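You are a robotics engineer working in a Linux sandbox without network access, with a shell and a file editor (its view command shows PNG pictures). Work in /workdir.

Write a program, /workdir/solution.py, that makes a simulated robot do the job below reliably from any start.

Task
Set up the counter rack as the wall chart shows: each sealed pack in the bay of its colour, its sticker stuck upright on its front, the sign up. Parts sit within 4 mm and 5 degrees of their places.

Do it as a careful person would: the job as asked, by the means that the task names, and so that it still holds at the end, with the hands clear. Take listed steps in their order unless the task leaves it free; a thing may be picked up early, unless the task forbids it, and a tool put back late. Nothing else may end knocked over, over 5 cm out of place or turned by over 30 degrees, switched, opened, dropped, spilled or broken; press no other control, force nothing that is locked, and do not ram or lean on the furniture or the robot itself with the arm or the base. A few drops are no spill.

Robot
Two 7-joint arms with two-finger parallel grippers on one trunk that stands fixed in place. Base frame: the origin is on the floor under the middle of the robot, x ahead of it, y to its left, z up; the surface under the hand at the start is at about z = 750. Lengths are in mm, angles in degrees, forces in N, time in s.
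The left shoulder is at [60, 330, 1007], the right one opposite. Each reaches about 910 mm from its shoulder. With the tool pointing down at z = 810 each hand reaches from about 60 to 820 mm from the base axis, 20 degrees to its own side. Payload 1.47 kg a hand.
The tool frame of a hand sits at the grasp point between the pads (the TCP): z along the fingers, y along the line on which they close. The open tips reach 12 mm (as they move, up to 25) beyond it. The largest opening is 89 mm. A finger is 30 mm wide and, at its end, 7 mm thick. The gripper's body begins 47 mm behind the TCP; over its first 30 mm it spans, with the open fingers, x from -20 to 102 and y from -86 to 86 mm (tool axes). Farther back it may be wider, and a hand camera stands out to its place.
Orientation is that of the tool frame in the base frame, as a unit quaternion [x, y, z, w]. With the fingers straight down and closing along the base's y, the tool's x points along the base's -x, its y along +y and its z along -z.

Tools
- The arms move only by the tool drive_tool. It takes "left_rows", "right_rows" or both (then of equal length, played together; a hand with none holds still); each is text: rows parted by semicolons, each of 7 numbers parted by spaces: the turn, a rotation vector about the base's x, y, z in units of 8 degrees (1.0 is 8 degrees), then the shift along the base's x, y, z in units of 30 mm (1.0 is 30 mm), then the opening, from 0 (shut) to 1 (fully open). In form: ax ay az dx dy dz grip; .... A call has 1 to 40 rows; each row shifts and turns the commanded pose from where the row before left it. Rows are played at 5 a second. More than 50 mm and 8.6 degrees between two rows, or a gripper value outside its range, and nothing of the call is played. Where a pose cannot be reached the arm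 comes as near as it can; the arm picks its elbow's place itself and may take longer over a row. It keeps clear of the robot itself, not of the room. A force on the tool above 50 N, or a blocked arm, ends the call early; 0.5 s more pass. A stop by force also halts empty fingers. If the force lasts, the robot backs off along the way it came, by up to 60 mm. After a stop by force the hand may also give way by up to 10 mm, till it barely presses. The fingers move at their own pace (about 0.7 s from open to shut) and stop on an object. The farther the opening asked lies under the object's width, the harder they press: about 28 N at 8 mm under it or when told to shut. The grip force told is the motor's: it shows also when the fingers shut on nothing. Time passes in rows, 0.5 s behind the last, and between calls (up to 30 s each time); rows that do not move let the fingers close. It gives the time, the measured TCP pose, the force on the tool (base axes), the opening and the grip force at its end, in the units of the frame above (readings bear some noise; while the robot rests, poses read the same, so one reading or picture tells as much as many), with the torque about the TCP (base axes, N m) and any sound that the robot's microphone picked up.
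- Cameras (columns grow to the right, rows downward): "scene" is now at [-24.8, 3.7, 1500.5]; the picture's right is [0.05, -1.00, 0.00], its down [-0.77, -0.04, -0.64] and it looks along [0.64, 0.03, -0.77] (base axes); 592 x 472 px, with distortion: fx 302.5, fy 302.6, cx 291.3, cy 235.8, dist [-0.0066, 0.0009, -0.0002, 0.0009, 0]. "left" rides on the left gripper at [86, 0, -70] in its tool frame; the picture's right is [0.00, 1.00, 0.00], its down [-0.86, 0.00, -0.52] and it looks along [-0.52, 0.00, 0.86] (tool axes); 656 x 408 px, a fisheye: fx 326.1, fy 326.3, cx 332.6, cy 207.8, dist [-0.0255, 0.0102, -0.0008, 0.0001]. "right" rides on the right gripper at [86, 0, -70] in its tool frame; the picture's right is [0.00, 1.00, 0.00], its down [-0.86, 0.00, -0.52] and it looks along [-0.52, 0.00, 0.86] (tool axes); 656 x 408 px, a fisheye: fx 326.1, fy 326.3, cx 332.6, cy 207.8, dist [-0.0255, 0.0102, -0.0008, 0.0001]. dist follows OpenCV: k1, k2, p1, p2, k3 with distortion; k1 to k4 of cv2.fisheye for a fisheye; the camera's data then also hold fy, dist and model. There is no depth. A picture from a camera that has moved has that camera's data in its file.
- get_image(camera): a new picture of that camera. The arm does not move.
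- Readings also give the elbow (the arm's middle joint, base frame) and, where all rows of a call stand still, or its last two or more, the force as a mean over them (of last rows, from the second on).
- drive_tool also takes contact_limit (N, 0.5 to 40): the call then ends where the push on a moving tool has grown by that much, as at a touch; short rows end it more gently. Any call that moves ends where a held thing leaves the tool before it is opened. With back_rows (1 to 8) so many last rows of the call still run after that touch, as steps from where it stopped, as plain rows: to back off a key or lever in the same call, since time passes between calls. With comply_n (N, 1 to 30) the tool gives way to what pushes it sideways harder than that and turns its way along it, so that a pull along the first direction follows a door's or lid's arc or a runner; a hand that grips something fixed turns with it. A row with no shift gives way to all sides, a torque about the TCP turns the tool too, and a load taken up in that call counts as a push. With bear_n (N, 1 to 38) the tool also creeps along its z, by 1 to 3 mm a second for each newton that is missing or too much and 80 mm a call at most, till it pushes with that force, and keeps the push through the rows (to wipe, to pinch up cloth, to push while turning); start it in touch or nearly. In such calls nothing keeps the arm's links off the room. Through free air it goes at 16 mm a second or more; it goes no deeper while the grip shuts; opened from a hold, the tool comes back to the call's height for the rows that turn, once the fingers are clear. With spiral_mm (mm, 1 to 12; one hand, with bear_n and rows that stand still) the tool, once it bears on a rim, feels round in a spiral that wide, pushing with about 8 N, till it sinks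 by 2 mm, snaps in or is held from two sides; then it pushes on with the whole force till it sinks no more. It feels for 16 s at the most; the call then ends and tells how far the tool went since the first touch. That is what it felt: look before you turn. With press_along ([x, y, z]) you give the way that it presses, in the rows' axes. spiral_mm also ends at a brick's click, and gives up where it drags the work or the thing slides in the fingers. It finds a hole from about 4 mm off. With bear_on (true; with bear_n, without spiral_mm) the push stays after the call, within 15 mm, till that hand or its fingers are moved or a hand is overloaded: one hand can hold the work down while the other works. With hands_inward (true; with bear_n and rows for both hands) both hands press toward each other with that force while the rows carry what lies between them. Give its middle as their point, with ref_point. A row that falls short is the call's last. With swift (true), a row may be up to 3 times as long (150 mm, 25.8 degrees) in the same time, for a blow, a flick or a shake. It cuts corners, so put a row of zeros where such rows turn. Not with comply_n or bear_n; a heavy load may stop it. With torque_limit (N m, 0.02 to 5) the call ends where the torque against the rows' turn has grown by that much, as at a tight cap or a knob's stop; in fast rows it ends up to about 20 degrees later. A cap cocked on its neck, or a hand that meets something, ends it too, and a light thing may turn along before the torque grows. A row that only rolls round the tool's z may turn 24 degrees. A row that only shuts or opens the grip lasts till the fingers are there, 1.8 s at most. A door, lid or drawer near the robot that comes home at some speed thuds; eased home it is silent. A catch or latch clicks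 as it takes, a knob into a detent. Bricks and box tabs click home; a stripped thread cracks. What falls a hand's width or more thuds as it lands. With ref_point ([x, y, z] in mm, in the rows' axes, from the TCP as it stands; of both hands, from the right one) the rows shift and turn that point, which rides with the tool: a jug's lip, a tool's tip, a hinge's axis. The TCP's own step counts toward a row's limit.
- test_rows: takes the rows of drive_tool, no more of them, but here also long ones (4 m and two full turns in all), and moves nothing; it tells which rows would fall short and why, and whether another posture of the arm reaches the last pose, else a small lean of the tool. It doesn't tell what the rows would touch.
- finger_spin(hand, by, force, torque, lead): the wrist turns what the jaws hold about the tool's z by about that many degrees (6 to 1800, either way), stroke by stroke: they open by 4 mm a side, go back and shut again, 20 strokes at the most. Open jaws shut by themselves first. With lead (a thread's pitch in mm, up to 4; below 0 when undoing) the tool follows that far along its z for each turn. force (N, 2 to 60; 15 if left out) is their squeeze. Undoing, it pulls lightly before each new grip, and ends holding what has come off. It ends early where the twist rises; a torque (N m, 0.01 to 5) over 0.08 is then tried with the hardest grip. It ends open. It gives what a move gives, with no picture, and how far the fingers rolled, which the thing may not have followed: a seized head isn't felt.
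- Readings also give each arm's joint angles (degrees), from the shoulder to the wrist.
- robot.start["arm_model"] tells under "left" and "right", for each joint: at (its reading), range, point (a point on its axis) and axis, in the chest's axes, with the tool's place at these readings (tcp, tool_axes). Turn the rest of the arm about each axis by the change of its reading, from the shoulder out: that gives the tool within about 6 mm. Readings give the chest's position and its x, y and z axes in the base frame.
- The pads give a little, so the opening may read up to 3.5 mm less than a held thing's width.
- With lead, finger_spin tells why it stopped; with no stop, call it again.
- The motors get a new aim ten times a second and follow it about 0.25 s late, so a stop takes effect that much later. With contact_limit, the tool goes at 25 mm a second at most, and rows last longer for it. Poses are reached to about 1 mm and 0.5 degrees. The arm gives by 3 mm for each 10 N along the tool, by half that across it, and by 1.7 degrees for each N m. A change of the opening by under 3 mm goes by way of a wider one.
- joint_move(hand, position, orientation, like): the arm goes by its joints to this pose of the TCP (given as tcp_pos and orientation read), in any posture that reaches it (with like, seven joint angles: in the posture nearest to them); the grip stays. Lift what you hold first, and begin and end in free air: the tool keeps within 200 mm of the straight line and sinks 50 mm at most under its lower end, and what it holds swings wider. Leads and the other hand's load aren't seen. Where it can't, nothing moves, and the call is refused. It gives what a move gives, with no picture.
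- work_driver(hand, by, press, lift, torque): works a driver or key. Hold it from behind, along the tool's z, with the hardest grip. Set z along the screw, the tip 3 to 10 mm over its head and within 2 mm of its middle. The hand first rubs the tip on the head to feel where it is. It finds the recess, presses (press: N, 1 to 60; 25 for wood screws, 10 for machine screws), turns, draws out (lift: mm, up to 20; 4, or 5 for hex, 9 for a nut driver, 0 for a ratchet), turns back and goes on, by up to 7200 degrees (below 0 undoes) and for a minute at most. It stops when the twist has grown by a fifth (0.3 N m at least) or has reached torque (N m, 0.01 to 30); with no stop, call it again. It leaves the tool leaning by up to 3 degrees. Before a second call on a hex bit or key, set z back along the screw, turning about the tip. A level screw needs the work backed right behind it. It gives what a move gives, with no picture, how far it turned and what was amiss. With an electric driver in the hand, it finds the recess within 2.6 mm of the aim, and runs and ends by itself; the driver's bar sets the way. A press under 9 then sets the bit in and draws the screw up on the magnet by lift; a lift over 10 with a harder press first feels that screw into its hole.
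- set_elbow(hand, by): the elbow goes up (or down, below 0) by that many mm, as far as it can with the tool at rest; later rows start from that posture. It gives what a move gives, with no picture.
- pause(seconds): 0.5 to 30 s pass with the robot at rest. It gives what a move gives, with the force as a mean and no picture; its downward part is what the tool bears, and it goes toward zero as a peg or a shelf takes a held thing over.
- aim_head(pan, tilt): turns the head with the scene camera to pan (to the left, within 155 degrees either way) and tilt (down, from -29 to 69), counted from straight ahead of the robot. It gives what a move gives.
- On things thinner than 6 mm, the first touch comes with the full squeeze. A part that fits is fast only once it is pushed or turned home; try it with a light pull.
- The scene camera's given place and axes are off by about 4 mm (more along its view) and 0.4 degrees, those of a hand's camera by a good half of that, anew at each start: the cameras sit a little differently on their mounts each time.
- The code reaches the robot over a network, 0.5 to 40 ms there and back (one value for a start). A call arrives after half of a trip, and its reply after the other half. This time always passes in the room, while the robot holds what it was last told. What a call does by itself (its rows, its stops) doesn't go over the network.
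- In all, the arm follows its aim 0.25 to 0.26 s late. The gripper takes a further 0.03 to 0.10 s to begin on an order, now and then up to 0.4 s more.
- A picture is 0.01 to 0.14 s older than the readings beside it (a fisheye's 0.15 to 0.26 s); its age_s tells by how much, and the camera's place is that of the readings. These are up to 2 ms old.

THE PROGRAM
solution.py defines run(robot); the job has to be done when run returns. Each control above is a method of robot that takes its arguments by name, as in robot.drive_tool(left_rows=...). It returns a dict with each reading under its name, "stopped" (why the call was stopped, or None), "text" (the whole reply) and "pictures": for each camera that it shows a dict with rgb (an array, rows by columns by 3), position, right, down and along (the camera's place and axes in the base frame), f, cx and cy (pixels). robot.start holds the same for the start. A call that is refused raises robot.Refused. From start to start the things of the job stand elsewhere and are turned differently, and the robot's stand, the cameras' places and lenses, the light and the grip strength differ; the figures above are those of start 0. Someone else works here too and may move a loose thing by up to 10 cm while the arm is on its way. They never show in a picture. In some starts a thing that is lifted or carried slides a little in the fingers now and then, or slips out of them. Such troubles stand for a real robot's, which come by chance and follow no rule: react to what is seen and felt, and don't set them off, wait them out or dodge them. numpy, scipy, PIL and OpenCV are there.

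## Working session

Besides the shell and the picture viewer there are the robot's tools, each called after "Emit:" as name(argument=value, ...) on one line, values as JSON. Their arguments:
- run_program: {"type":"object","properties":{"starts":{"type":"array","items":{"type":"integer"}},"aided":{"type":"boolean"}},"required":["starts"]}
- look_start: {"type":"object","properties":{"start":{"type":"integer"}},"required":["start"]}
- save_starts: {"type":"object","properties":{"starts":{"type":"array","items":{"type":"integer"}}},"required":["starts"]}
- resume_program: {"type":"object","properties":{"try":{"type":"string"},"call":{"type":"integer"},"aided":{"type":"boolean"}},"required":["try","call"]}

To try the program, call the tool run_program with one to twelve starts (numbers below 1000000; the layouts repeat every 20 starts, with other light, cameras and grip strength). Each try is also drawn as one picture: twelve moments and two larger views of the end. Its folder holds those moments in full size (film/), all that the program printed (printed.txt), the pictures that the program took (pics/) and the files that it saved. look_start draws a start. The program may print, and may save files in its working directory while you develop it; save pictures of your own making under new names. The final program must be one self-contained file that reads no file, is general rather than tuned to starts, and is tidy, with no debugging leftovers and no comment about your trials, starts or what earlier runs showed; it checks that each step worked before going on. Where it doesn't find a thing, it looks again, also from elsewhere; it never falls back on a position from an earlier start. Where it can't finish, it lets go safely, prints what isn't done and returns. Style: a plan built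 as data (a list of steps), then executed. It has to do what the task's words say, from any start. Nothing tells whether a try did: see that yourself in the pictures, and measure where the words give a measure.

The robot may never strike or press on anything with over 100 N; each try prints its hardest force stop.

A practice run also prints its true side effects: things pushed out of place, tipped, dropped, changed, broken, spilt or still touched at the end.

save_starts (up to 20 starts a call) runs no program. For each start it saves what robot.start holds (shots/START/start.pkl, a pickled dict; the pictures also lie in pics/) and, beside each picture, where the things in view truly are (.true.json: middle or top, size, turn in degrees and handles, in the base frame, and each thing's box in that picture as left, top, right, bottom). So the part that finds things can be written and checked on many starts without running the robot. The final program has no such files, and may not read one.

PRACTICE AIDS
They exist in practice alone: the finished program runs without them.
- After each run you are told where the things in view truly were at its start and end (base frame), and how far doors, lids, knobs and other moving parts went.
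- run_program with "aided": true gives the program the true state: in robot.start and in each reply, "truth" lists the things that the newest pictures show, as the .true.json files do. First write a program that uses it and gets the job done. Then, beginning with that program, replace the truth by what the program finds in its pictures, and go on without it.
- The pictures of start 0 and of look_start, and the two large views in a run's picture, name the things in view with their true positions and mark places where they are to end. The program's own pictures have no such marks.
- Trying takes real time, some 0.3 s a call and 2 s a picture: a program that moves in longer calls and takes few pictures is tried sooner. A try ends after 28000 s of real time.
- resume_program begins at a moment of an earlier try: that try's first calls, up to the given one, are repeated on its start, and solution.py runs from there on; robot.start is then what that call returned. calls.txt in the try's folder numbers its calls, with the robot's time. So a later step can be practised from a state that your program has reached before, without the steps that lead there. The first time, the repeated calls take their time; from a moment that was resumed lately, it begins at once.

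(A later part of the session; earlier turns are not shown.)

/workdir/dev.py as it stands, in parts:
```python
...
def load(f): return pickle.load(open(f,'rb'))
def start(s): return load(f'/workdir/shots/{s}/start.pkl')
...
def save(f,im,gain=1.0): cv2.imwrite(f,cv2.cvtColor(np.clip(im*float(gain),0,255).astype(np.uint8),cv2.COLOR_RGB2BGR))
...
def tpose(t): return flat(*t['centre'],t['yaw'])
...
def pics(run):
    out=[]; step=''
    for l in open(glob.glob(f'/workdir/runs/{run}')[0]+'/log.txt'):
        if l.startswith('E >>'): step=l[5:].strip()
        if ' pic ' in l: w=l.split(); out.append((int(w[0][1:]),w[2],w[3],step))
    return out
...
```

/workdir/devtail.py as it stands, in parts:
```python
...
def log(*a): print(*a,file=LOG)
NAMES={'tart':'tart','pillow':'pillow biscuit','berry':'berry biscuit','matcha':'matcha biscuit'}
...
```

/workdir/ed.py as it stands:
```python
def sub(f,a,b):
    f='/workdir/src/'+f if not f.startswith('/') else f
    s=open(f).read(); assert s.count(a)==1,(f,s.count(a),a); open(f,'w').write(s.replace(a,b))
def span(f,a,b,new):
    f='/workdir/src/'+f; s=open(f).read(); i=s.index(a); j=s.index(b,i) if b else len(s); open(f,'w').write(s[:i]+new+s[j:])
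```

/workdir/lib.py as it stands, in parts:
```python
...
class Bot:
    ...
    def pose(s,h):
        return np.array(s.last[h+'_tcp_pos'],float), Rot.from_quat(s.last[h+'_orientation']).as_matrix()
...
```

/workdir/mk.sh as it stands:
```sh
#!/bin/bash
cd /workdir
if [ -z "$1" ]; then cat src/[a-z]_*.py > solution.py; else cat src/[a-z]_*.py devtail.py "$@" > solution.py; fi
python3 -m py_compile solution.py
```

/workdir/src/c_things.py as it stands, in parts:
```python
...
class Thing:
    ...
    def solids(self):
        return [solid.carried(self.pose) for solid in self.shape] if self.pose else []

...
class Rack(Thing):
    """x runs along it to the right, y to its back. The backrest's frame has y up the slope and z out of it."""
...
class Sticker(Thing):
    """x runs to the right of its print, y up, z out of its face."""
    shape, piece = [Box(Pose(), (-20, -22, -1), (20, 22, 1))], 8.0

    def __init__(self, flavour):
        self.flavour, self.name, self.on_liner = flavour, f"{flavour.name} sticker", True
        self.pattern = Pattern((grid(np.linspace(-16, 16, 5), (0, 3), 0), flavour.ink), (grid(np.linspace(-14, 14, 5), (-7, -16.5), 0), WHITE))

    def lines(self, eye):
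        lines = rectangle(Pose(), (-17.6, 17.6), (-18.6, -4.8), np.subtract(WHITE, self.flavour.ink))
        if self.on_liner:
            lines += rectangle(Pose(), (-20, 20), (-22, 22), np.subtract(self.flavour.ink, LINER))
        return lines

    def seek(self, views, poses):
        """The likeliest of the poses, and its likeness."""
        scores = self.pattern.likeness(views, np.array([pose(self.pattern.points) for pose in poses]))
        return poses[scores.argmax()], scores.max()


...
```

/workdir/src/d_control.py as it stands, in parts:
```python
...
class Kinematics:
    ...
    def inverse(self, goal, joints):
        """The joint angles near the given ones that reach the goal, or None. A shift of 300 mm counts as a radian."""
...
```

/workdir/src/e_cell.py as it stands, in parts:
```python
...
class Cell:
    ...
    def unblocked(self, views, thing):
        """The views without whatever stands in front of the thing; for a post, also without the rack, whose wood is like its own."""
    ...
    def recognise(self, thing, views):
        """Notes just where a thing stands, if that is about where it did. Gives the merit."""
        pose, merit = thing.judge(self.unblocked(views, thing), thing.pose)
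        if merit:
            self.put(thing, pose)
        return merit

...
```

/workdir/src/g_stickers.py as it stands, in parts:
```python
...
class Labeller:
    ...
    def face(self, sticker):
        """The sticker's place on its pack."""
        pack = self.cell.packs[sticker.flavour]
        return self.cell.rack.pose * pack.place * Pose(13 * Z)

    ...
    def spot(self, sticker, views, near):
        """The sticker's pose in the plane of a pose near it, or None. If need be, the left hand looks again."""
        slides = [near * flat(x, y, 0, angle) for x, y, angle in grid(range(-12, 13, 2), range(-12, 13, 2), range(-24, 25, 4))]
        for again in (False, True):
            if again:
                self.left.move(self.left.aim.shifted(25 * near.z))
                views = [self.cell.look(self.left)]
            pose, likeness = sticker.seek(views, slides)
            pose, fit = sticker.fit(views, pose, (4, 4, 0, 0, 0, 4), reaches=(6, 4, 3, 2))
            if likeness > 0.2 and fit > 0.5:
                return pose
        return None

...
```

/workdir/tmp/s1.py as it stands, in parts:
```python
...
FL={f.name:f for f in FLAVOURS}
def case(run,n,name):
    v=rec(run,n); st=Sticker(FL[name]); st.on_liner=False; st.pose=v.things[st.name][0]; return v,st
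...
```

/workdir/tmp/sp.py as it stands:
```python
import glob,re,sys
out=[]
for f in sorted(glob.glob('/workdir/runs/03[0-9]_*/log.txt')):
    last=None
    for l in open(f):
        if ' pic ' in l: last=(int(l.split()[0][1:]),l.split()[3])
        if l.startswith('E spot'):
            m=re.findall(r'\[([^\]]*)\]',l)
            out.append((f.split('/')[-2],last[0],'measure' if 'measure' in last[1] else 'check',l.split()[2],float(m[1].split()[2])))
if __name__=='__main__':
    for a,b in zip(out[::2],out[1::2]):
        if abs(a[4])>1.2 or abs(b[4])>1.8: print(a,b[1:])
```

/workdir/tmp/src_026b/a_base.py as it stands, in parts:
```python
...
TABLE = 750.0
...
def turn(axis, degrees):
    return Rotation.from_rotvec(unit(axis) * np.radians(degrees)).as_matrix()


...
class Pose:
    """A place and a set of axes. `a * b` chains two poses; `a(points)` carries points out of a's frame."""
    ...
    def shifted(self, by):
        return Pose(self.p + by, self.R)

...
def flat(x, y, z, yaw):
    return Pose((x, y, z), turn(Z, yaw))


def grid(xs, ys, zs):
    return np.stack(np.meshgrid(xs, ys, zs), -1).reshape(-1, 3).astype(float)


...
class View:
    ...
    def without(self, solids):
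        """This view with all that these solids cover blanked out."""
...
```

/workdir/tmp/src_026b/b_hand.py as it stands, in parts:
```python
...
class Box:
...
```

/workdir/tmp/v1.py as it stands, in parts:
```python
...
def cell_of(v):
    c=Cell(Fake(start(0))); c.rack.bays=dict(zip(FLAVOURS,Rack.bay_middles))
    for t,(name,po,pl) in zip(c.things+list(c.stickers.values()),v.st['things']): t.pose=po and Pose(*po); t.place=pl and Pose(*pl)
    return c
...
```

```bash
cd /workdir; cat > tmp/e.py <<'E'
from ed import *
sub('src/c_things.py','shape, piece = [Box(Pose(), (-20, -22, -1), (20, 22, 1))], 8.0','shape, piece = [Box(Pose(), (-20, -22, -1), (20, 22, 1))], 3.0')
sub('src/g_stickers.py','(4, 4, 0, 0, 0, 4), reaches=(6, 4, 3, 2))','(4, 4, 0, 0, 0, 30), reaches=(6, 5, 4, 3, 2))')
E
PYTHONPATH=. python3 tmp/e.py; python3 - <<'E'
import re
L=open('/workdir/runs/031_start87/log.txt').read().split('\n')
i=[k for k,l in enumerate(L) if 'stick on the tart' in l][0]
print('\n'.join(l[:170] for l in L[i:i+48]))
E
cat > tmp/s4.py <<'E'
import sys; sys.argv=sys.argv[:1]; exec(open('tmp/s1.py').read())
for run in ('031_start87','031_start88'):
  last=None
  for n,c,who,step in pics(run):
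    v=rec(run,n); 
    if 'counter rack' not in v.T: continue
    r=tpose(v.T['counter rack'][0]); s=[]
    for k,m in zip(NAMES,Rack.bay_middles):
        t=v.T.get('sealed %s pack'%NAMES[k]); s.append(t and t[0]['centre'][2]>815 and (t[0]['centre'],t[0]['yaw'],t[0]['tilt']))
    print(n,who[-22:],step[-16:],s[0] if run[-1]=='7' else s[3],v.T['counter rack'][0]['centre']) if 'stick' in step else 0
E
./py tmp/s4.py
```

```text
E >> stick on the tart sticker
  #119 drive l carry_out/stick/go [ 576 -184 1027] F [0.3, 0.6, 0.5] w 0.1  
  #120 joint l carry_out/stick/go/swing [ 548  167 1025] F [0.8, -0.9, 0.6] w 0.1  [  6  -4  -7 129  76  61 173]
  #121 drive l stick/go [548 168 887] F [-0.4, -0.4, -0.2] w 0.1  
  #122 joint r find_on_liner/go/swing [ 619 -396 1025] F [-0.7, 0.2, -0.2] w 88.8  [ 36  11 -48 101  12  61 165]
  #123 drive r find_on_liner/go [ 616 -395  915] F [0.0, -0.7, -0.5] w 39.5  
  #125 pic r find_on_liner/look
E recog sticker stand True fit 1.00 like 0.67 moved [0.3 0.1] err [0.8 1.  0. ] y0.1 t0/0
E liner tart sticker True fit 1.00 like 0.76 err [ 0.6  0.6 -1.4] y0.1 t60/60
  #127 drive r peel/go [ 673 -402  885] F [-0.6, -0.3, 0.1] w 19.5  
  #129 pic r fetch/peel/look
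  #130 drive r fetch/peel/feel [ 673 -385  844] F [-0.6, 0.0, -0.1] w 19.5  
  #131 drive r fetch/peel/grip [ 673 -385  844] F [-1.2, 0.1, 0.0] w 0.4  
  #132 drive r fetch/peel [ 655 -386  851] F [-0.9, -0.3, 0.0] w 0.4  
  #133 drive r stick/carry [586  42 908] F [-0.2, 0.1, 0.6] w 0.4  
  #134 drive r carry_out/stick [584  40 876] F [-0.4, -0.7, -0.7] w 0.4  
  #136 pic l stick/measure/look
E recog rack True fit 0.93 like 0.59 moved [2.6 0.3] err [2.4 2.1 0. ] y0.2 t0/0
E spot tart sticker True fit 1.00 like 0.79 moved [0.  0.7 0. ] [0.  0.  0.8] err [ 0.5  0.2 -0.3] y-0.2 t100/100
  #137 drive r stick/lay [611  38 868] F [-0.2, 0.8, 0.3] w 0.4  
  #138 drive l stick/lay [572  88 845] F [-0.7, -0.5, 0.2] w 0.1  
  #139 drive l stick/lay [590  71 834] F [0.0, -0.4, 0.1] w 0.1  
  #140 drive l stick/lay/press [590  71 833] F [-0.5, -0.5, 0.7] w 0.1  
  #141 drive r stick/lay/grip [611  38 868] F [-1.2, -0.6, -0.3] w 7.3  
  #142 drive r stick/lay [620  38 890] F [1.1, 1.1, 0.1] w 8.2  
  #143 drive r lay/back_off [608  16 944] F [0.0, 0.6, 0.0] w 8.2  
  #144 drive l stick/lay [596  68 846] F [0.7, -0.6, -0.4] w 0.1  
  #145 drive l stick/lay/press [598  68 845] F [-2.8, 0.1, 1.6] w 0.1  
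  #146 drive l stick/lay [604  67 859] F [-0.6, 0.3, 0.3] w 0.1  
  #147 drive l stick/lay/press [606  68 858] F [-2.8, 1.0, 0.6] w 0.1  
  #148 drive l stick/lay [596  68 864] F [-0.8, 0.3, -0.9] w 0.1  
  #149 drive l carry_out/stick [549 167 888] F [0.0, 0.2, -0.2] w 0.1  
  #151 pic l stick/check/look
E recog rack True fit 0.96 like 0.64 moved [0.4 0.1] err [2.4 1.5 0. ] y0.0 t0/0
E spot tart sticker True fit 1.00 like 0.87 moved [-0.3 -1.2  0. ] [ 0.   0.  -0.1] err [ 1.1 -0.3 -1.1] y1.0 t60/60
E >> stick on the pillow sticker
  #153 drive l stick/go [547  85 888] F [0.0, 0.3, -0.3] w 0.1  
  #155 drive r find_on_liner/go [ 614 -396  914] F [-0.4, 0.2, -0.4] w 40.1  
  #157 pic r find_on_liner/look
E recog sticker stand True fit 1.00 like 0.69 moved [0.4 0.2] err [0.9 0.4 0. ] y-0.0 t0/0
E liner pillow sticker True fit 1.00 like 0.85 err [ 0.9  1.1 -1.3] y-0.0 t60/60
  #159 drive r peel/go [ 671 -501  887] F [-0.9, 0.9, 0.0] w 19.9  
  #161 pic r fetch/peel/look
  #162 drive r fetch/peel/feel [ 674 -486  844] F [-0.3, 0.3, 0.5] w 19.9  
  #163 drive r fetch/peel/grip [ 674 -486  844] F [-0.9, 0.4, 0.6] w 0.4  
  #164 drive r fetch/peel [ 654 -485  850] F [0.6, -0.4, 0.0] w 0.4  
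  #165 drive r stick/carry [583 -41 907] F [-0.7, 0.5, -0.7] w 0.4  
  #166 drive r carry_out/stick [585 -40 876] F [-0.7, 0.3, -0.2] w 0.4  
125 find_on_liner/look the tart sticker ([629.0, 54.0, 824.0], -92.0, 60) [628.0, -66.0, 796.0]
129 fetch/peel/look the tart sticker ([629.0, 54.0, 824.0], -92.0, 60) [628.0, -66.0, 796.0]
136 stick/measure/look the tart sticker ([629.0, 54.0, 824.0], -92.0, 60) [628.0, -66.0, 796.0]
151 stick/check/look the tart sticker ([630.0, 57.0, 824.0], -92.0, 60) [629.0, -66.0, 796.0]
157 find_on_liner/look e pillow sticker ([630.0, 57.0, 824.0], -92.0, 60) [629.0, -66.0, 796.0]
161 fetch/peel/look e pillow sticker ([630.0, 57.0, 824.0], -92.0, 60) [629.0, -66.0, 796.0]
168 stick/measure/look e pillow sticker ([630.0, 57.0, 824.0], -92.0, 60) [629.0, -66.0, 796.0]
183 stick/check/look e pillow sticker ([630.0, 57.0, 824.0], -92.0, 60) [629.0, -66.0, 796.0]
189 find_on_liner/look he berry sticker ([630.0, 57.0, 824.0], -92.0, 60) [629.0, -66.0, 796.0]
193 fetch/peel/look he berry sticker ([630.0, 57.0, 824.0], -92.0, 60) [629.0, -66.0, 796.0]
200 stick/measure/look he berry sticker ([630.0, 57.0, 824.0], -92.0, 60) [629.0, -66.0, 796.0]
215 stick/check/look he berry sticker ([630.0, 57.0, 824.0], -92.0, 60) [629.0, -66.0, 796.0]
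221 find_on_liner/look e matcha sticker ([630.0, 57.0, 824.0], -92.0, 60) [629.0, -66.0, 796.0]
225 fetch/peel/look e matcha sticker ([630.0, 57.0, 824.0], -92.0, 60) [629.0, -66.0, 796.0]
232 stick/measure/look e matcha sticker ([630.0, 57.0, 824.0], -92.0, 60) [629.0, -66.0, 796.0]
247 stick/check/look e matcha sticker ([630.0, 57.0, 824.0], -92.0, 60) [629.0, -66.0, 796.0]
115 find_on_liner/look the tart sticker ([630.0, -177.0, 824.0], -80.0, 60) [613.0, -59.0, 796.0]
120 fetch/peel/look the tart sticker ([630.0, -177.0, 824.0], -80.0, 60) [613.0, -59.0, 796.0]
127 stick/measure/look the tart sticker ([630.0, -177.0, 824.0], -80.0, 60) [613.0, -59.0, 796.0]
142 stick/check/look the tart sticker ([630.0, -177.0, 824.0], -80.0, 60) [613.0, -59.0, 796.0]
149 find_on_liner/look e pillow sticker ([630.0, -177.0, 824.0], -80.0, 60) [613.0, -59.0, 796.0]
154 fetch/peel/look e pillow sticker ([630.0, -177.0, 824.0], -80.0, 60) [613.0, -59.0, 796.0]
161 stick/measure/look e pillow sticker ([630.0, -177.0, 824.0], -80.0, 60) [613.0, -59.0, 796.0]
176 stick/check/look e pillow sticker ([630.0, -177.0, 824.0], -80.0, 60) [613.0, -59.0, 796.0]
183 find_on_liner/look he berry sticker ([630.0, -177.0, 824.0], -80.0, 60) [613.0, -59.0, 796.0]
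188 fetch/peel/look he berry sticker ([630.0, -177.0, 824.0], -80.0, 60) [613.0, -59.0, 796.0]
195 stick/measure/look he berry sticker ([630.0, -177.0, 824.0], -80.0, 60) [613.0, -59.0, 796.0]
210 stick/check/look he berry sticker ([630.0, -177.0, 824.0], -80.0, 60) [614.0, -59.0, 796.0]
217 find_on_liner/look e matcha sticker ([630.0, -177.0, 824.0], -80.0, 60) [614.0, -59.0, 796.0]
222 fetch/peel/look e matcha sticker ([630.0, -177.0, 824.0], -80.0, 60) [614.0, -59.0, 796.0]
229 stick/measure/look e matcha sticker ([630.0, -177.0, 824.0], -80.0, 60) [614.0, -59.0, 796.0]
244 stick/check/look e matcha sticker ([630.0, -175.0, 824.0], -80.0, 60) [614.0, -59.0, 796.0]Traceback (most recent call last):
  File "/workdir/tmp/e.py", line 2, in <module>
    sub('src/c_things.py','shape, piece = [Box(Pose(), (-20, -22, -1), (20, 22, 1))], 8.0','shape, piece = [Box(Pose(), (-20, -22, -1), (20, 22, 1))], 3.0')
    ~~~^^^^^^^^^^^^^^^^^^^^^^^^^^^^^^^^^^^^^^^^^^^^^^^^^^^^^^^^^^^^^^^^^^^^^^^^^^^^^^^^^^^^^^^^^^^^^^^^^^^^^^^^^^^^^^^^^^^^^^^^^^^^^^^^^^^^^^^^^^^^^^^^^^^^^
  File "/workdir/ed.py", line 3, in sub
    s=open(f).read(); assert s.count(a)==1,(f,s.count(a),a); open(f,'w').write(s.replace(a,b))
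      ~~~~^^^
FileNotFoundError: [Errno 2] No such file or directory: '/workdir/src/src/c_things.py'
```

```bash
cd /workdir; sed -i 's#src/##' tmp/e.py; PYTHONPATH=. python3 tmp/e.py; cat > tmp/s5.py <<'E'
import glob,re,numpy as np
np.set_printoptions(suppress=True,precision=1,linewidth=200)
R=[]
for f in sorted(glob.glob('/workdir/runs/03[014]_*/log.txt')):
    L=open(f).read().split('\n')
    for i,l in enumerate(L):
        if 'drive r stick/lay [' in l and 'stick/lay/press' in L[i+3]:
            g=lambda l:[np.array(re.split('[ ,]+',x.strip()),float) for x in re.findall(r'\[([^\]]*)\]',l)[:2]]
            a,b,c,d=g(L[i+2]),g(L[i+3]),g(L[i+8]),g(L[i+10]); n=np.array([.866,0,-.5])
            R.append(((b[0]-a[0])@n,-b[1]@n,-c[1]@n,-d[1]@n,-g(l)[1]@n)); 
            if R[-1][1]<2: print(f.split('/')[-2],l.split()[0],np.array(R[-1]))
R=np.array(R); print(len(R)); print(np.percentile(R,[0,5,25,50,75,95,100],axis=0))
E
python3 tmp/s5.py | tail -40
```

```text
030_start46 #215 [ 1.4  0.8  1.6  4.  -0.5]Traceback (most recent call last):
  File "/workdir/tmp/s5.py", line 10, in <module>
    R.append(((b[0]-a[0])@n,-b[1]@n,-c[1]@n,-d[1]@n,-g(l)[1]@n));
                                     ~^^^
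IndexError: list index out of range
```

```bash
cd /workdir; sed -i "s/if 'drive r stick\/lay \[' in l and 'stick\/lay\/press' in L\[i+3\]:/if 'drive r stick\/lay [' in l and 'stick\/lay\/press' in L[i+3] and 'spot' in L[i-1]:/" tmp/s5.py; python3 tmp/s5.py | tail -50
```

```text
030_start46 #215 [ 1.4  0.8  1.6  4.  -0.5]
030_start46 #247 [1.4 1.9 3.  4.  0.8]
030_start74 #136 [ 1.7  1.8  4.   3.7 -0.2]
031_start80 #203 [ 2.6  0.8  4.3  0.9 -0.4]
031_start81 #170 [ 3.6  1.3  2.8  0.4 -0.2]
031_start81 #204 [ 2.2  1.5  1.5  3.5 -0.3]
031_start82 #138 [ 3.1  0.6  3.5  0.5 -0.1]
031_start83 #234 [2.7 0.7 3.4 2.6 0. ]
031_start87 #137 [0.5 0.8 3.2 2.7 0.3]
031_start88 #230 [ 2.7  1.9  4.   3.2 -0.5]
034_start100 #136 [1.4 1.8 2.8 3.2 0.6]
034_start103 #168 [2.7 1.9 1.7 3.  0.6]
88
[[ 0.5  0.6  0.6  0.3 -1.4]
 [ 0.9  1.   1.6  0.8 -1. ]
 [ 2.2  2.5  2.6  2.4 -0.5]
 [ 2.7  3.1  3.   2.9 -0.1]
 [ 3.1  3.6  3.6  3.4  0.4]
 [ 3.8  4.5  4.4  4.3  0.8]
 [ 5.   5.   5.1  4.9  1.1]]
```

```bash
cd /workdir; grep -c aim_off runs/03[0-4]_start{46,80,100}/solution.py 2>/dev/null; grep -n "aim_off\|self.lay(" runs/030_start46/solution.py runs/031_start80/solution.py; grep -n "piece = .*3.0\|0, 30)" src/*.py; ls runs | tail -60 | tr '\n' ' '
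```

```text
runs/030_start46/solution.py:0
runs/031_start80/solution.py:3
runs/033_start100/solution.py:3
runs/034_start100/solution.py:3
runs/030_start46/solution.py:1345:        self.lay(self.face(sticker), angle)
runs/031_start80/solution.py:1347:        self.aim_off = np.array([0, -0.4, 0])  # on the pack's face, against the way that the stickers tend to miss
runs/031_start80/solution.py:1362:        self.lay(self.face(sticker) * Pose(self.aim_off), angle)
runs/031_start80/solution.py:1486:        self.aim_off -= 0.4 * np.clip(self.face(sticker).inverse()(pose.p), -3, 3)
src/c_things.py:284:    shape, piece = [Box(Pose(), (-20, -22, -1), (20, 22, 1))], 3.0
src/f_parts.py:112:        for length, way, bearing in itertools.product((30, 50, 75, 100), lying, range(0, 360, 30)):
src/g_stickers.py:123:            pose, fit = sticker.fit(views, pose, (4, 4, 0, 0, 0, 30), reaches=(6, 5, 4, 3, 2))
026_start1 026_start10 026_start11 026_start12 026_start18 026_start2 026_start4 027_start41 027_start49 027_start52 027_start55 028_start42 028_start43 028_start44 028_start46 028_start47 028_start48 028_start50 028_start51 028_start52 028_start53 029_start46 030_start46 030_start48 030_start60 030_start61 030_start63 030_start65 030_start74 030_start76 030_start77 030_start78 031_start80 031_start81 031_start82 031_start83 031_start84 031_start85 031_start86 031_start87 031_start88 031_start89 032_start84 032_start90 032_start91 032_start93 032_start95 032_start99 033_start100 033_start101 033_start102 033_start103 033_start104 033_start105 033_start106 033_start107 033_start108 033_start109 034_start100 034_start103 
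```

```bash
cd /workdir; cat > tmp/s6.py <<'E'
import sys; sys.argv=sys.argv[:1]; exec(open('tmp/s1.py').read()); exec(open('tmp/sp.py').read())
out=[o for o in out if not o[0].startswith('032')]
def spot(st,views,near):
    slides = [near * flat(x, y, 0, angle) for x, y, angle in grid(range(-12, 13, 2), range(-12, 13, 2), range(-24, 25, 4))]
    p0,l=st.seek(views,slides); p,fit=st.fit(views,p0,(4,4,0,0,0,30),reaches=(6,5,4,3,2)); return p0,p,l,fit
D=[]; run=None
for (r,n,k,nm,a),(r2,n2,k2,nm2,a2) in zip(out[::2],out[1::2]):
    if r!=run: run=r; aim=np.array([0,-0.4,0]) if not r.startswith('030') else np.zeros(3)
    v,st=case(r,n,nm); w,_=case(r,n2,nm)
    tp=lambda v:np.array(v.T['sealed %s pack'%NAMES[nm]][0]['centre']); ts=lambda v:np.array(v.T[NAMES[nm]+' sticker'][0]['centre'])
    c=cell_of(v); c.recognise(c.rack,[v]); pk=c.packs[FL[nm]]; F=c.rack.pose.R@Rack.backrest.R; p=spot(st,[v],st.pose)[1]
    c2=cell_of(w); c2.recognise(c2.rack,[w]); face=c2.packs[FL[nm]].pose*Pose(13*Z); q=spot(st,[w],face)[1]; seen=face.inverse()(q.p)
    D.append(dict(r=r,n=n,n2=n2,nm=nm,aim=aim.copy(),F=F,pk=pk.pose.p,st=p.p,stR=p.R,fin=(ts(w)-tp(w))@F,seen=seen,tp=tp(v),ts=ts(v),tp2=tp(w),ts2=ts(w)))
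    if not r.startswith('030'): aim=aim-0.4*np.clip(seen,-3,3)
pickle.dump(D,open('tmp/D.pkl','wb'))
E
OMP_NUM_THREADS=1 ./py tmp/s6.py
cat > tmp/s7.py <<'E'
import sys; sys.argv=sys.argv[:1]; exec(open('tmp/s1.py').read())
D=load('tmp/D.pkl'); res={}
for d in D:
    v,st=case(d['r'],d['n'],d['nm']); F=d['F']; c=cell_of(v); c.recognise(c.rack,[v]); pk=c.packs[FL[d['nm']]]; U=c.unblocked([v],c.rack); p0=Pose(d['st'],d['stR']); r0=c.rack.pose
    def add(key,P,S):
        res.setdefault(key,[]).append(np.r_[(d['fin']-d['aim']+((P-S)-(d['pk']-d['st']))@F)[:2],((P-S)-(d['tp']-d['ts']))@F])
    add('old',d['pk'],d['st'])
    for key,free in (('z',(8,8,5,0,0,5)),('z2',(8,8,1.5,0,0,5)),('6dof',(8,8,3,0.4,0.4,5))):
        r,fit=c.rack.fit(U,r0,free,reaches=(3,2,2))
        # level the rack again about the camera, and carry the camera along
        yaw=np.degrees(np.arctan2(r.x[1],r.x[0])); L=turn(Z,yaw)@r.R.T; G=Pose(v.pose.p-L@v.pose.p,L); G=G.shifted((TABLE-(G*r).p[2])*Z)
        u=copy.copy(v); u.pose=G*v.pose; r=G*r
        for k2,fr in (('',(4,4,0,0,0,30)),('+depth',(4,4,1,0,0,30))):
            s,fit=st.fit([u],p0,fr,reaches=(4,3,2)); add(key+k2,(r*pk.place).p,s.p)
        if key=='z':
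            s,fit=st.fit([u],p0,(4,4,0,0,0,30),reaches=(4,3,2))
            st.pose=s; pk.pose=r*pk.place
            W=[x.without(st.solids()) for x in c.unblocked([u],pk)]
            P,fit=pk.fit(W,pk.pose,(3,0,0,0,0,0),reaches=(3,2,2)); add('z+pack',P.p,s.p)
for k,R in res.items(): R=np.array(R); print('%-12s'%k,'mean',R.mean(0),'sd',R.std(0),'max',abs(R-R.mean(0)).max(0),np.sort(np.hypot(*(R-R.mean(0))[:,:2].T))[-4:])
E
OMP_NUM_THREADS=1 ./py tmp/s7.py
```

```text
old          mean [0.16 0.36 0.03 0.07 0.54] sd [1.11 1.01 0.85 0.38 1.09] max [3.22 3.28 2.5  0.95 2.86] [2.64 3.02 3.3  3.33]
z            mean [ 0.06  0.42 -0.08  0.12  0.67] sd [1.15 1.   0.9  0.42 1.08] max [2.46 3.19 3.18 1.12 3.24] [2.55 2.64 2.91 3.22]
z+depth      mean [ 0.04  0.42 -0.1   0.13  0.71] sd [1.09 0.99 0.84 0.42 1.01] max [2.29 3.16 3.03 1.08 3.01] [2.42 2.44 2.67 3.18]
z+pack       mean [-0.39  0.42 -0.53  0.12  0.67] sd [1.34 1.   1.21 0.42 1.08] max [3.07 3.19 2.76 1.12 3.24] [3.08 3.09 3.21 3.36]
z2           mean [ 0.07  0.41 -0.06  0.12  0.66] sd [1.14 1.   0.89 0.4  1.06] max [2.4  3.2  3.04 1.01 3.25] [2.56 2.73 2.84 3.24]
z2+depth     mean [ 0.05  0.42 -0.09  0.12  0.69] sd [1.08 0.98 0.82 0.4  1.  ] max [2.28 3.17 2.92 0.99 3.02] [2.43 2.53 2.6  3.2 ]
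6dof         mean [-0.41  0.43 -0.55  0.14  1.42] sd [1.09 1.   0.84 0.41 1.05] max [2.35 3.17 2.69 1.02 3.01] [2.52 2.64 2.81 3.17]
6dof+depth   mean [-0.35  0.42 -0.49  0.12  1.32] sd [1.04 0.98 0.79 0.41 0.99] max [2.23 3.15 2.65 1.06 2.83] [2.41 2.45 2.61 3.15]
```

```bash
cd /workdir; cat > tmp/s8.py <<'E'
exec(open('dev.py').read())
D=load('tmp/D.pkl')
rel=np.array([((d['pk']-d['st'])-(d['tp']-d['ts']))@d['F'] for d in D]); fin=np.array([d['fin']-d['aim'] for d in D]); seen=np.array([d['seen']-d['aim'] for d in D])
mv=np.array([(d['tp2']-d['tp'])@d['F'] for d in D])
for nm,y in (('fin x',fin[:,0]),('fin y',fin[:,1]),('seen x',seen[:,0]),('seen y',seen[:,1])):
    A=np.column_stack([rel,np.ones(len(D))]); x=np.linalg.lstsq(A,y,rcond=None)[0]; print(nm,x,'res %.2f of %.2f'%((y-A@x).std(),y.std()))
print(np.corrcoef(rel.T))
runs=sorted({d['r'] for d in D}); 
for nm,Yv in (('fin',fin),('seen',seen),('rel',rel)):
    M=np.array([Yv[[d['r']==r for d in D]] for r in runs]); print(nm,'between',M.mean(1).std(0),'within',np.sqrt(M.var(1,ddof=1).mean(0)),'by flavour',M.mean(0).T.round(1).tolist())
for r in runs: print(r,*[ '[%4.1f %4.1f|%4.1f]'%(*s[:2],q[2]) for s,q,d in zip(seen,rel,D) if d['r']==r])
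E
./py tmp/s8.py; cat runs/031_start80/offs.txt | grep "stick" | grep " r " | head -14
```

```text
fin x [ 0.74 -0.51 -0.07  0.21] res 0.82 of 1.11
fin y [-0.18  0.35  0.52  0.06] res 0.69 of 1.01
seen x [ 0.29 -0.28 -0.32  0.31] res 0.85 of 1.02
seen y [-0.24  0.28  0.45  0.11] res 0.66 of 0.95
[[ 1.   -0.27 -0.57]
 [-0.27  1.    0.34]
 [-0.57  0.34  1.  ]]
fin between [0.67 0.75 0.13] within [1.02 0.78 0.43] by flavour [[0.2, -0.5, 0.2, 0.7], [0.3, 0.6, 0.5, 0.1], [13.2, 13.3, 13.2, 13.4]]
seen between [0.7  0.68 0.  ] within [0.86 0.76 0.  ] by flavour [[-0.2, 0.1, 0.0, 0.6], [0.3, 0.7, 0.4, 0.0], [0.0, -0.0, 0.0, 0.0]]
rel between [0.51 0.24 0.94] within [0.78 0.34 0.62] by flavour [[-0.1, -0.5, 0.0, 0.8], [0.0, 0.1, 0.1, 0.1], [0.6, 0.5, 0.6, 0.4]]
030_start46 [ 0.8 -0.9|-0.2] [ 0.8  0.7|-1.1] [ 1.7 -0.9|-0.7] [ 2.0 -0.6|-0.2]
030_start48 [-1.4  0.2| 2.9] [-1.9  1.4| 2.5] [-0.1  1.2| 2.0] [-0.2  2.4| 2.5]
030_start60 [-0.5 -0.8|-0.6] [ 0.9  1.6| 0.1] [-0.1 -1.1| 0.9] [ 1.5 -1.1|-0.2]
030_start61 [ 0.7  0.6| 0.4] [ 0.3 -1.4|-0.9] [-0.4 -0.9| 0.4] [-0.7 -1.1| 0.5]
030_start63 [-0.8  1.0| 0.7] [ 0.3  0.2| 0.9] [ 0.6  0.3| 0.9] [-0.3 -0.2|-0.3]
030_start65 [-2.0  1.5| 2.6] [ 0.3  3.7| 1.4] [-1.0  2.1| 2.7] [-1.3  1.0| 1.5]
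030_start74 [-0.6  1.3| 1.8] [-1.1  0.4| 1.0] [-1.4  0.5| 0.6] [-1.3  1.9| 1.9]
030_start76 [-0.6 -0.7|-1.1] [ 0.7 -0.4|-0.4] [-1.0  1.1|-0.4] [ 1.3 -0.4|-0.9]
030_start77 [ 0.1 -0.3|-0.6] [ 0.6 -0.2|-0.8] [ 1.2  0.4|-1.0] [ 1.7 -1.3|-0.2]
030_start78 [-0.6  0.6| 0.9] [ 0.5  0.5| 0.2] [ 0.8  0.6| 1.1] [ 1.6  0.4| 0.7]
031_start80 [ 0.5  0.8| 1.5] [-0.8  1.9| 3.4] [-0.1  1.9| 2.8] [-0.5  1.6| 1.9]
031_start81 [ 0.9  0.4| 0.0] [ 1.1  0.3| 0.6] [ 0.9 -0.2| 0.7] [ 0.5  0.5| 1.0]
031_start82 [-1.6  0.5| 0.7] [-0.3  0.5| 1.0] [-0.5  1.4| 1.5] [-0.2  0.0| 1.1]
031_start83 [ 0.8  0.2|-0.8] [ 0.3 -0.1|-0.3] [ 1.1 -0.4|-1.0] [ 3.3 -0.1| 0.3]
031_start84 [-1.0  0.9| 1.4] [ 0.6  1.2|-0.4] [ 0.7 -0.2| 0.3] [-0.2 -1.1|-0.4]
031_start85 [ 0.4  1.0| 0.6] [ 0.8  0.6| 0.9] [-0.4  0.3| 0.6] [ 1.1 -0.6|-0.0]
031_start86 [ 0.3  0.6| 1.4] [-1.7  1.1| 1.6] [-0.7  0.1| 0.3] [ 2.5  0.6|-0.2]
031_start87 [-0.3 -0.8|-0.9] [ 1.4 -1.1|-2.2] [ 1.1  0.5|-0.4] [ 2.7 -1.1|-0.7]
031_start88 [ 0.2  1.1| 1.3] [-1.3  0.6| 0.3] [ 0.2  0.8| 0.7] [-0.1  0.0| 1.2]
031_start89 [ 0.3  0.1| 0.0] [-0.7  2.1| 2.2] [-0.9  0.6| 1.1] [-1.0 -1.0| 0.5]
034_start100 [ 0.7 -1.0|-1.0] [ 0.3  0.4| 0.5] [-0.8  0.7|-0.2] [ 0.1  0.6|-0.5]
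034_start103 [ 0.2  0.7| 1.7] [ 0.5  1.0| 1.1] [-0.7  0.4| 0.4] [ 1.0  0.1|-0.1]
#122 r 0 1.7 0.2 [-1.2  0.5  1. ] stick/fetch/peel/go/drive
#123 r 0 0.3 0.3 [0.3 0.  0.1] stick/fetch/peel/go/swing
#127 r 0 0.6 0.2 [-0.6 -0.1  0. ] stick/fetch/peel/feel/drive
#128 r 0 0.7 0.3 [0.2 0.  0.6] stick/fetch/peel/grip/drive
#129 r 0 0.5 0.1 [-0.5 -0.  -0.1] stick/fetch/peel/move/drive
#130 r 0 0.4 0.2 [-0.1  0.3 -0.1] carry_out/stick/carry/move/drive
#131 r 0 0.5 0.2 [-0.5  0.1 -0.1] carry_out/stick/move/drive
#134 r 0 1.0 0.2 [ 0.5 -0.8 -0. ] carry_out/stick/lay/move/drive
#138 r 0 0.1 0.0 [-0.1  0.   0.1] carry_out/stick/lay/grip/drive
#139 r 0 0.2 0.0 [-0.1 -0.  -0.2] carry_out/stick/lay/move/drive
#140 r 0 0.8 0.0 [-0.3  0.7 -0.2] stick/lay/back_off/move/drive
#156 r 0 0.2 0.1 [ 0.1 -0.1 -0.1] stick/fetch/peel/go/drive
#157 r 0 0.8 0.2 [ 0.5 -0.6 -0.3] stick/fetch/peel/go/swing
#161 r 0 0.8 0.2 [ 0.4  0.6 -0.4] stick/fetch/peel/feel/drive
```

```bash
cd /workdir; cat >> tmp/s8.py <<'E'
print('----')
import re
O=[];K=[]
for i,d in enumerate(D):
    f=f"runs/{d['r']}/offs.txt"
    if not os.path.exists(f): continue
    o={int(l.split()[0][1:]):(np.array(re.findall(r'\[([^\]]*)\]',l)[0].split(),float),float(l.split()[4])) for l in open(f)}
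    if d['n']+1 in o and d['n']-2 in o: O.append(np.r_[o[d['n']-2][0]@d['F'],o[d['n']+1][0]@d['F']]); K.append(i)
O=np.array(O); print(len(O),O.mean(0),O.std(0)); print(np.corrcoef(O.T)[:3,3:])
for nm,y in (('fin x',fin[K,0]),('fin y',fin[K,1]),('seen x',seen[K,0]),('seen y',seen[K,1])):
    A=np.column_stack([rel[K],O,np.ones(len(K))]); x=np.linalg.lstsq(A,y,rcond=None)[0]; print(nm,x,'res %.2f of %.2f'%((y-A@x).std(),y.std()))
print(O[:24].round(1))
E
./py tmp/s8.py | sed -n '/----/,$p'
```

```text
----
88 [ 0.03 -0.15  0.2   0.18  0.09 -0.2 ] [0.68 0.69 0.67 0.67 0.59 0.67]
[[-0.02  0.05 -0.09]
 [-0.12 -0.04 -0.12]
 [ 0.04 -0.09 -0.16]]
fin x [ 0.49 -0.57 -0.15 -0.04 -0.05 -0.07  0.91 -0.17 -0.15  0.1 ] res 0.55 of 1.11
fin y [-0.14  0.47  0.46  0.07 -0.02  0.01  0.08  0.76  0.32  0.06] res 0.47 of 1.01
seen x [ 0.08 -0.24 -0.42  0.12 -0.03  0.1   0.86  0.04  0.08  0.2 ] res 0.63 of 1.02
seen y [-0.19  0.35  0.41 -0.01 -0.03 -0.06  0.07  0.74  0.35  0.12] res 0.42 of 0.95
[[-0.4  0.1  0.6 -0.1 -0.7 -0.8]
 [ 0.8  0.3 -0.7 -0.   0.6 -0.1]
 [ 0.   0.1  0.5  0.8  0.  -0. ]
 [-0.5 -0.2 -0.1  0.4 -0.3 -0.5]
 [ 0.5  0.5  0.7 -0.4 -1.2 -0.4]
 [ 1.  -1.5 -0.1 -0.5 -0.3 -0.4]
 [-0.4  0.1  1.2  0.6  0.7 -1. ]
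 [-0.6  0.  -0.2  1.1  1.2  1.4]
 [ 0.   1.4  1.3 -1.4 -0.2 -0.9]
 [-0.6 -1.2 -0.3  0.4  1.1  2. ]
 [ 0.2  0.2 -1.2  0.4 -0.6 -0.9]
 [-0.2  0.3  0.4  1.3 -0.6 -1.4]
 [ 0.3 -0.9  0.3  1.1  0.9 -1.3]
 [ 0.7  0.   1.  -0.1 -1.4 -0.4]
 [ 0.2  0.4  1.4  0.2 -0.2 -0.7]
 [-0.  -1.  -0.2 -1.3 -1.4 -0.2]
 [-0.6 -0.4 -0.6 -0.2  0.1  0.8]
 [ 1.8  0.1  0.3  0.2  0.7 -0.8]
 [-0.4 -0.6  0.6  0.8 -0.5  0.1]
 [ 0.1  0.6  0.4 -0.1  0.6 -0.6]
 [-0.9 -0.5 -0.8 -0.4 -0.1  0.3]
 [-0.8 -0.2  0.6  0.8  1.4 -1.2]
 [ 0.4  1.1 -0.7  0.2  0.5  0.5]
 [ 1.   0.3  1.  -1.1  0.1  0.2]]
```

```bash
cd /workdir; cat > solution.py <<'E'
import numpy as np
def run(robot):
    rng=np.random.default_rng(1)
    p=np.array(robot.start['right_tcp_pos']); cmd=p.copy(); out=[]
    def go(d,n,rest=1,**k):
        nonlocal cmd
        rows=[(0,0,0,*(np.array(d)/30/n),1)]*n+[(0,0,0,0,0,0,1)]*rest
        r=robot.drive_tool(right_rows=';'.join(' '.join('%.5f'%v for v in row) for row in rows),**k)
        cmd=cmd+d; e=np.array(r['right_tcp_pos'])-cmd; out.append(np.r_[np.linalg.norm(d),n,e]); return e
    go(np.array([100,150,-60.]),8)
    for L,n in ((30,3),(30,10),(12,4),(6,2),(3,1),(3,3),(1,1),(0.3,1),(0,1)):
        for i in range(6):
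            d=rng.normal(size=3); d*=L/np.linalg.norm(d); go(d,n); go(-d,n)
    np.save('e.npy',np.array(out))
E
```

```text
(no output)
```

Emit:
run_program(starts=[100], aided=true)

```text
start 100: the program ran to its end; ended at 143 s after 109 calls; force stops 0; side effects: none; picture: runs/035_start100/film.png
truly, at the start (base frame, mm): counter rack middle [601.0, 83.0, 796.0], turned -91.0 degrees; sealed tart pack middle [560.0, 411.0, 763.0], turned -176.0 degrees; tart sticker middle [621.0, -212.0, 805.0], turned -85.0 degrees; sealed pillow biscuit pack middle [483.0, 229.0, 763.0], turned -173.0 degrees; pillow biscuit sticker middle [629.0, -312.0, 805.0], turned -85.0 degrees; sealed berry biscuit pack middle [459.0, 392.0, 763.0], turned 175.0 degrees; berry biscuit sticker middle [617.0, -162.0, 805.0], turned -85.0 degrees; sealed matcha biscuit pack middle [644.0, 352.0, 763.0], turned 177.0 degrees; matcha biscuit sticker middle [625.0, -262.0, 805.0], turned -85.0 degrees; sign post middle [445.0, 56.0, 757.0], turned -131.0 degrees; sign post middle [497.0, 17.0, 757.0], turned -143.0 degrees; shop sign middle [507.0, -229.0, 776.0], turned -94.0 degrees; sticker stand middle [623.0, -237.0, 780.0], turned -85.0 degrees
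truly, at the end (base frame, mm): counter rack middle [601.0, 83.0, 796.0], turned -91.0 degrees; sealed tart pack middle [560.0, 411.0, 763.0], turned -176.0 degrees; tart sticker middle [621.0, -212.0, 805.0], turned -85.0 degrees; sealed pillow biscuit pack middle [483.0, 229.0, 763.0], turned -173.0 degrees; pillow biscuit sticker middle [629.0, -312.0, 805.0], turned -85.0 degrees; sealed berry biscuit pack middle [459.0, 392.0, 763.0], turned 175.0 degrees; berry biscuit sticker middle [617.0, -162.0, 805.0], turned -85.0 degrees; sealed matcha biscuit pack middle [644.0, 352.0, 763.0], turned 177.0 degrees; matcha biscuit sticker middle [625.0, -262.0, 805.0], turned -85.0 degrees; sign post middle [445.0, 56.0, 757.0], turned -131.0 degrees; sign post middle [497.0, 17.0, 757.0], turned -143.0 degrees; shop sign middle [507.0, -229.0, 776.0], turned -94.0 degrees; tongs middle [750.0, 25.0, 765.0], turned -84.0 degrees; sticker stand middle [623.0, -237.0, 780.0], turned -85.0 degrees; mix label middle [735.0, -180.0, 750.0], turned -78.0 degrees
```

```bash
cd /workdir; ./mk.sh; ./py -c "
import numpy as np,glob
np.set_printoptions(suppress=True,precision=2,linewidth=200)
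E=np.load(glob.glob('runs/035*/e.npy')[0]); d=np.diff(E[:,2:],axis=0); E=E[1:]
for k in range(0,len(E),12): print(E[k,:2],'sd',E[k:k+12,2:].std(0),'mean',E[k:k+12,2:].mean(0),'step rms',np.sqrt((d[k:k+12]**2).mean(0)))
print(E[24:72:,2:].T.round(1))
"
```

```text
[30.  3.] sd [0.7  0.45 0.66] mean [-0.14  0.51  0.35] step rms [1.07 0.51 0.79]
[30. 10.] sd [0.4  0.56 0.55] mean [-0.29  0.51  0.18] step rms [0.58 0.89 0.87]
[12.  4.] sd [0.46 0.38 0.44] mean [0.13 0.38 0.21] step rms [0.63 0.49 0.58]
[6. 2.] sd [0.45 0.44 0.39] mean [-0.    0.52  0.33] step rms [0.47 0.4  0.44]
[3. 1.] sd [0.4  0.5  0.28] mean [-0.15  0.62  0.29] step rms [0.44 0.6  0.33]
[3. 3.] sd [0.43 0.31 0.22] mean [-0.04  0.39  0.3 ] step rms [0.61 0.34 0.36]
[1. 1.] sd [0.46 0.24 0.25] mean [0.13 0.18 0.38] step rms [0.59 0.37 0.38]
[0.3 1. ] sd [0.3  0.49 0.12] mean [0.4  0.41 0.28] step rms [0.42 0.4  0.17]
[0. 1.] sd [0. 0. 0.] mean [0.5 0.  0.2] step rms [0. 0. 0.]
[[-0.5  0.1 -0.1  1.3  0.1  0.3 -0.1 -0.2 -0.4  0.3  0.3  0.5  1.   0.2 -0.1 -0.6 -0.1  0.2 -0.   0.  -0.4 -0.6 -0.2  0.6  0.2 -0.2 -0.1  0.3  0.7 -0.1 -0.1 -0.9 -0.4 -0.6 -0.3 -0.4  0.  -0.7 -0.1
   0.5 -0.  -0.5  0.6  0.3 -0.3 -0.6 -0.2  0.5]
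 [ 0.9  0.6  0.1  0.4 -0.3  0.6  0.5  0.7  0.4  0.8  0.2 -0.3  0.1  0.8  1.   1.2  0.9  1.1  0.2  0.1 -0.1  0.2  0.2  0.6  0.7  1.8  1.   0.8  0.4  1.2  0.4  0.   0.2  0.5 -0.1  0.5 -0.   0.6  0.3
   0.5  0.8  0.8  0.4  0.6  0.6  0.1 -0.1  0.1]
 [ 0.   0.6 -0.4 -0.3  0.8  0.2 -0.  -0.5  0.2  0.6  0.6  0.7  1.   0.6  0.7 -0.1  0.3  0.5 -0.1 -0.5  0.2  0.6  0.3  0.5  0.6  0.2  0.5  0.2  0.2  0.6  0.8  0.3 -0.   0.2 -0.3  0.1  0.5 -0.1  0.3
   0.3  0.4 -0.2  0.4  0.4  0.3  0.5  0.5  0.3]]
```

```bash
cd /workdir; grep -n "stick/measure\|stick/lay" runs/034_start100/log.txt | head -6 | cut -c1-120; sed -n 128,140p runs/034_start100/calls.txt; head -3 runs/034_start100/calls.txt
cat src/[a-y]_*.py > solution.py; cat >> solution.py <<'E'
def run(robot):
    np.set_printoptions(suppress=True,precision=1,linewidth=200)
    F=turn(Z,-91)@Rack.backrest.R
    def show(tag,rep):
        robot.pause(seconds=0.5); g=robot.get_image(camera='left'); T={t['name']:t for t in g['truth']}
        s,p=T['tart sticker'],T['sealed tart pack']
        print(tag,'tcp',np.array(rep['right_tcp_pos'])@F,'st',s['centre'],s['yaw'],s['tilt'],'pk',p['centre'],'F',rep['right_wrist_force'])
    show('0',robot.start)
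    for d in ((3,0,0),(-6,0,0),(3,0,0),(0,2,0),(0,-4,0),(0,2,0),(0,0,6),(0,0,12)):
        v=F@np.array(d,float)/30/3
        show(str(d),robot.drive_tool(right_rows=';'.join(['0 0 0 %.5f %.5f %.5f 0'%tuple(v)]*3+['0 0 0 0 0 0 0'])))
E
```

```text
166:  #135 pic l stick/measure/look
169:  #136 drive r stick/lay [580 190 869] F [-0.1, -0.2, 1.0] w 0.2  
170:  #137 drive l stick/lay [545 239 848] F [0.0, 0.3, -1.5] w 0.0  
171:  #138 drive l stick/lay [560 223 834] F [0.2, 0.5, -0.8] w 0.0  
172:  #139 drive l stick/lay/press [561 223 833] F [-1.9, 0.7, 0.4] w 0.0  
173:  #140 drive r stick/lay/grip [580 190 869] F [0.3, -0.7, -0.7] w 8.1  
128 276.4 s get_image
129 279.1 s drive_tool
130 280.6 s drive_tool
131 282.7 s drive_tool
132 292.0 s drive_tool
133 293.2 s drive_tool
134 294.2 s pause
135 294.2 s get_image
136 297.4 s drive_tool
137 298.9 s drive_tool
138 301.2 s drive_tool
139 303.8 s drive_tool
140 304.9 s drive_tool
1 0.3 s test_rows
2 2.3 s drive_tool
3 3.3 s pause
```

Emit:
resume_program(try="034_start100", call=136, aided=true)

```text
start 100: the program ran to its end; ended at 317 s after 26 calls; force stops 0; side effects: show tarts label is still touched; picture: runs/036_start100/film.png
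truly, at the start (base frame, mm): counter rack middle [601.0, 83.0, 796.0], turned -91.0 degrees; sealed tart pack middle [560.0, 411.0, 763.0], turned -176.0 degrees; tart sticker middle [621.0, -212.0, 805.0], turned -85.0 degrees; sealed pillow biscuit pack middle [483.0, 229.0, 763.0], turned -173.0 degrees; pillow biscuit sticker middle [629.0, -312.0, 805.0], turned -85.0 degrees; sealed berry biscuit pack middle [459.0, 392.0, 763.0], turned 175.0 degrees; berry biscuit sticker middle [617.0, -162.0, 805.0], turned -85.0 degrees; sealed matcha biscuit pack middle [644.0, 352.0, 763.0], turned 177.0 degrees; matcha biscuit sticker middle [625.0, -262.0, 805.0], turned -85.0 degrees; sign post middle [445.0, 56.0, 757.0], turned -131.0 degrees; sign post middle [497.0, 17.0, 757.0], turned -143.0 degrees; shop sign middle [507.0, -229.0, 776.0], turned -94.0 degrees; sticker stand middle [623.0, -237.0, 780.0], turned -85.0 degrees
truly, at the end (base frame, mm): counter rack middle [601.0, 83.0, 796.0], turned -91.0 degrees; sealed tart pack middle [600.0, 204.0, 824.0], turned -91.0 degrees; tart sticker middle [571.0, 203.0, 840.0], turned -91.0 degrees; sealed pillow biscuit pack middle [598.0, 123.0, 824.0], turned -91.0 degrees; pillow biscuit sticker middle [629.0, -312.0, 805.0], turned -85.0 degrees; sealed berry biscuit pack middle [597.0, 44.0, 824.0], turned -91.0 degrees; berry biscuit sticker middle [617.0, -162.0, 805.0], turned -85.0 degrees; sealed matcha biscuit pack middle [595.0, -36.0, 824.0], turned -91.0 degrees; matcha biscuit sticker middle [625.0, -262.0, 805.0], turned -85.0 degrees; sign post middle [445.0, 56.0, 757.0], turned -131.0 degrees; sign post middle [497.0, 17.0, 757.0], turned -143.0 degrees; shop sign middle [507.0, -229.0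, 776.0], turned -94.0 degrees; tongs middle [750.0, 25.0, 765.0], turned -84.0 degrees; weighing bowl middle [770.0, 370.0, 784.0], turned -90.0 degrees; pillow biscuit middle [882.0, 146.0, 759.0], turned -42.0 degrees; pillow biscuit middle [884.0, 120.0, 759.0], turned 32.0 degrees
0 tcp [-199.7 1040.7  -65.2] st [581.0, 202.0, 830.0] -91.0 75 pk [600.0, 203.0, 824.0] F [0.0, -0.5, 0.0]
(3, 0, 0) tcp [-196.7 1041.6  -64.6] st [581.0, 200.0, 831.0] -91.0 74 pk [600.0, 200.0, 824.0] F [-0.4, 0.7, -0.2]
(-6, 0, 0) tcp [-203.1 1040.7  -64.1] st [581.0, 206.0, 831.0] -91.0 78 pk [600.0, 206.0, 824.0] F [-0.3, -0.5, -0.3]
(3, 0, 0) tcp [-200.9 1041.2  -64.4] st [581.0, 203.0, 831.0] -91.0 76 pk [600.0, 204.0, 824.0] F [0.7, -0.4, -1.1]
(0, 2, 0) tcp [-200.7 1043.   -64.4] st [581.0, 203.0, 833.0] -91.0 74 pk [601.0, 204.0, 826.0] F [0.3, 0.3, -0.3]
(0, -4, 0) tcp [-200.6 1038.4  -64. ] st [580.0, 203.0, 829.0] -91.0 79 pk [600.0, 204.0, 824.0] F [-0.6, 0.8, -1.1]
(0, 2, 0) tcp [-200.7 1040.3  -64.8] st [580.0, 203.0, 830.0] -91.0 71 pk [600.0, 204.0, 825.0] F [0.5, -0.3, 0.7]
(0, 0, 6) tcp [-200.7 1041.2  -58. ] st [579.0, 203.0, 834.0] -91.0 88 pk [600.0, 204.0, 824.0] F [0.4, 0.4, 0.6]
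(0, 0, 12) tcp [-199.9 1040.9  -45.9] st [571.0, 203.0, 840.0] -91.0 100 pk [600.0, 204.0, 824.0] F [-0.5, 0.3, 0.1]
```

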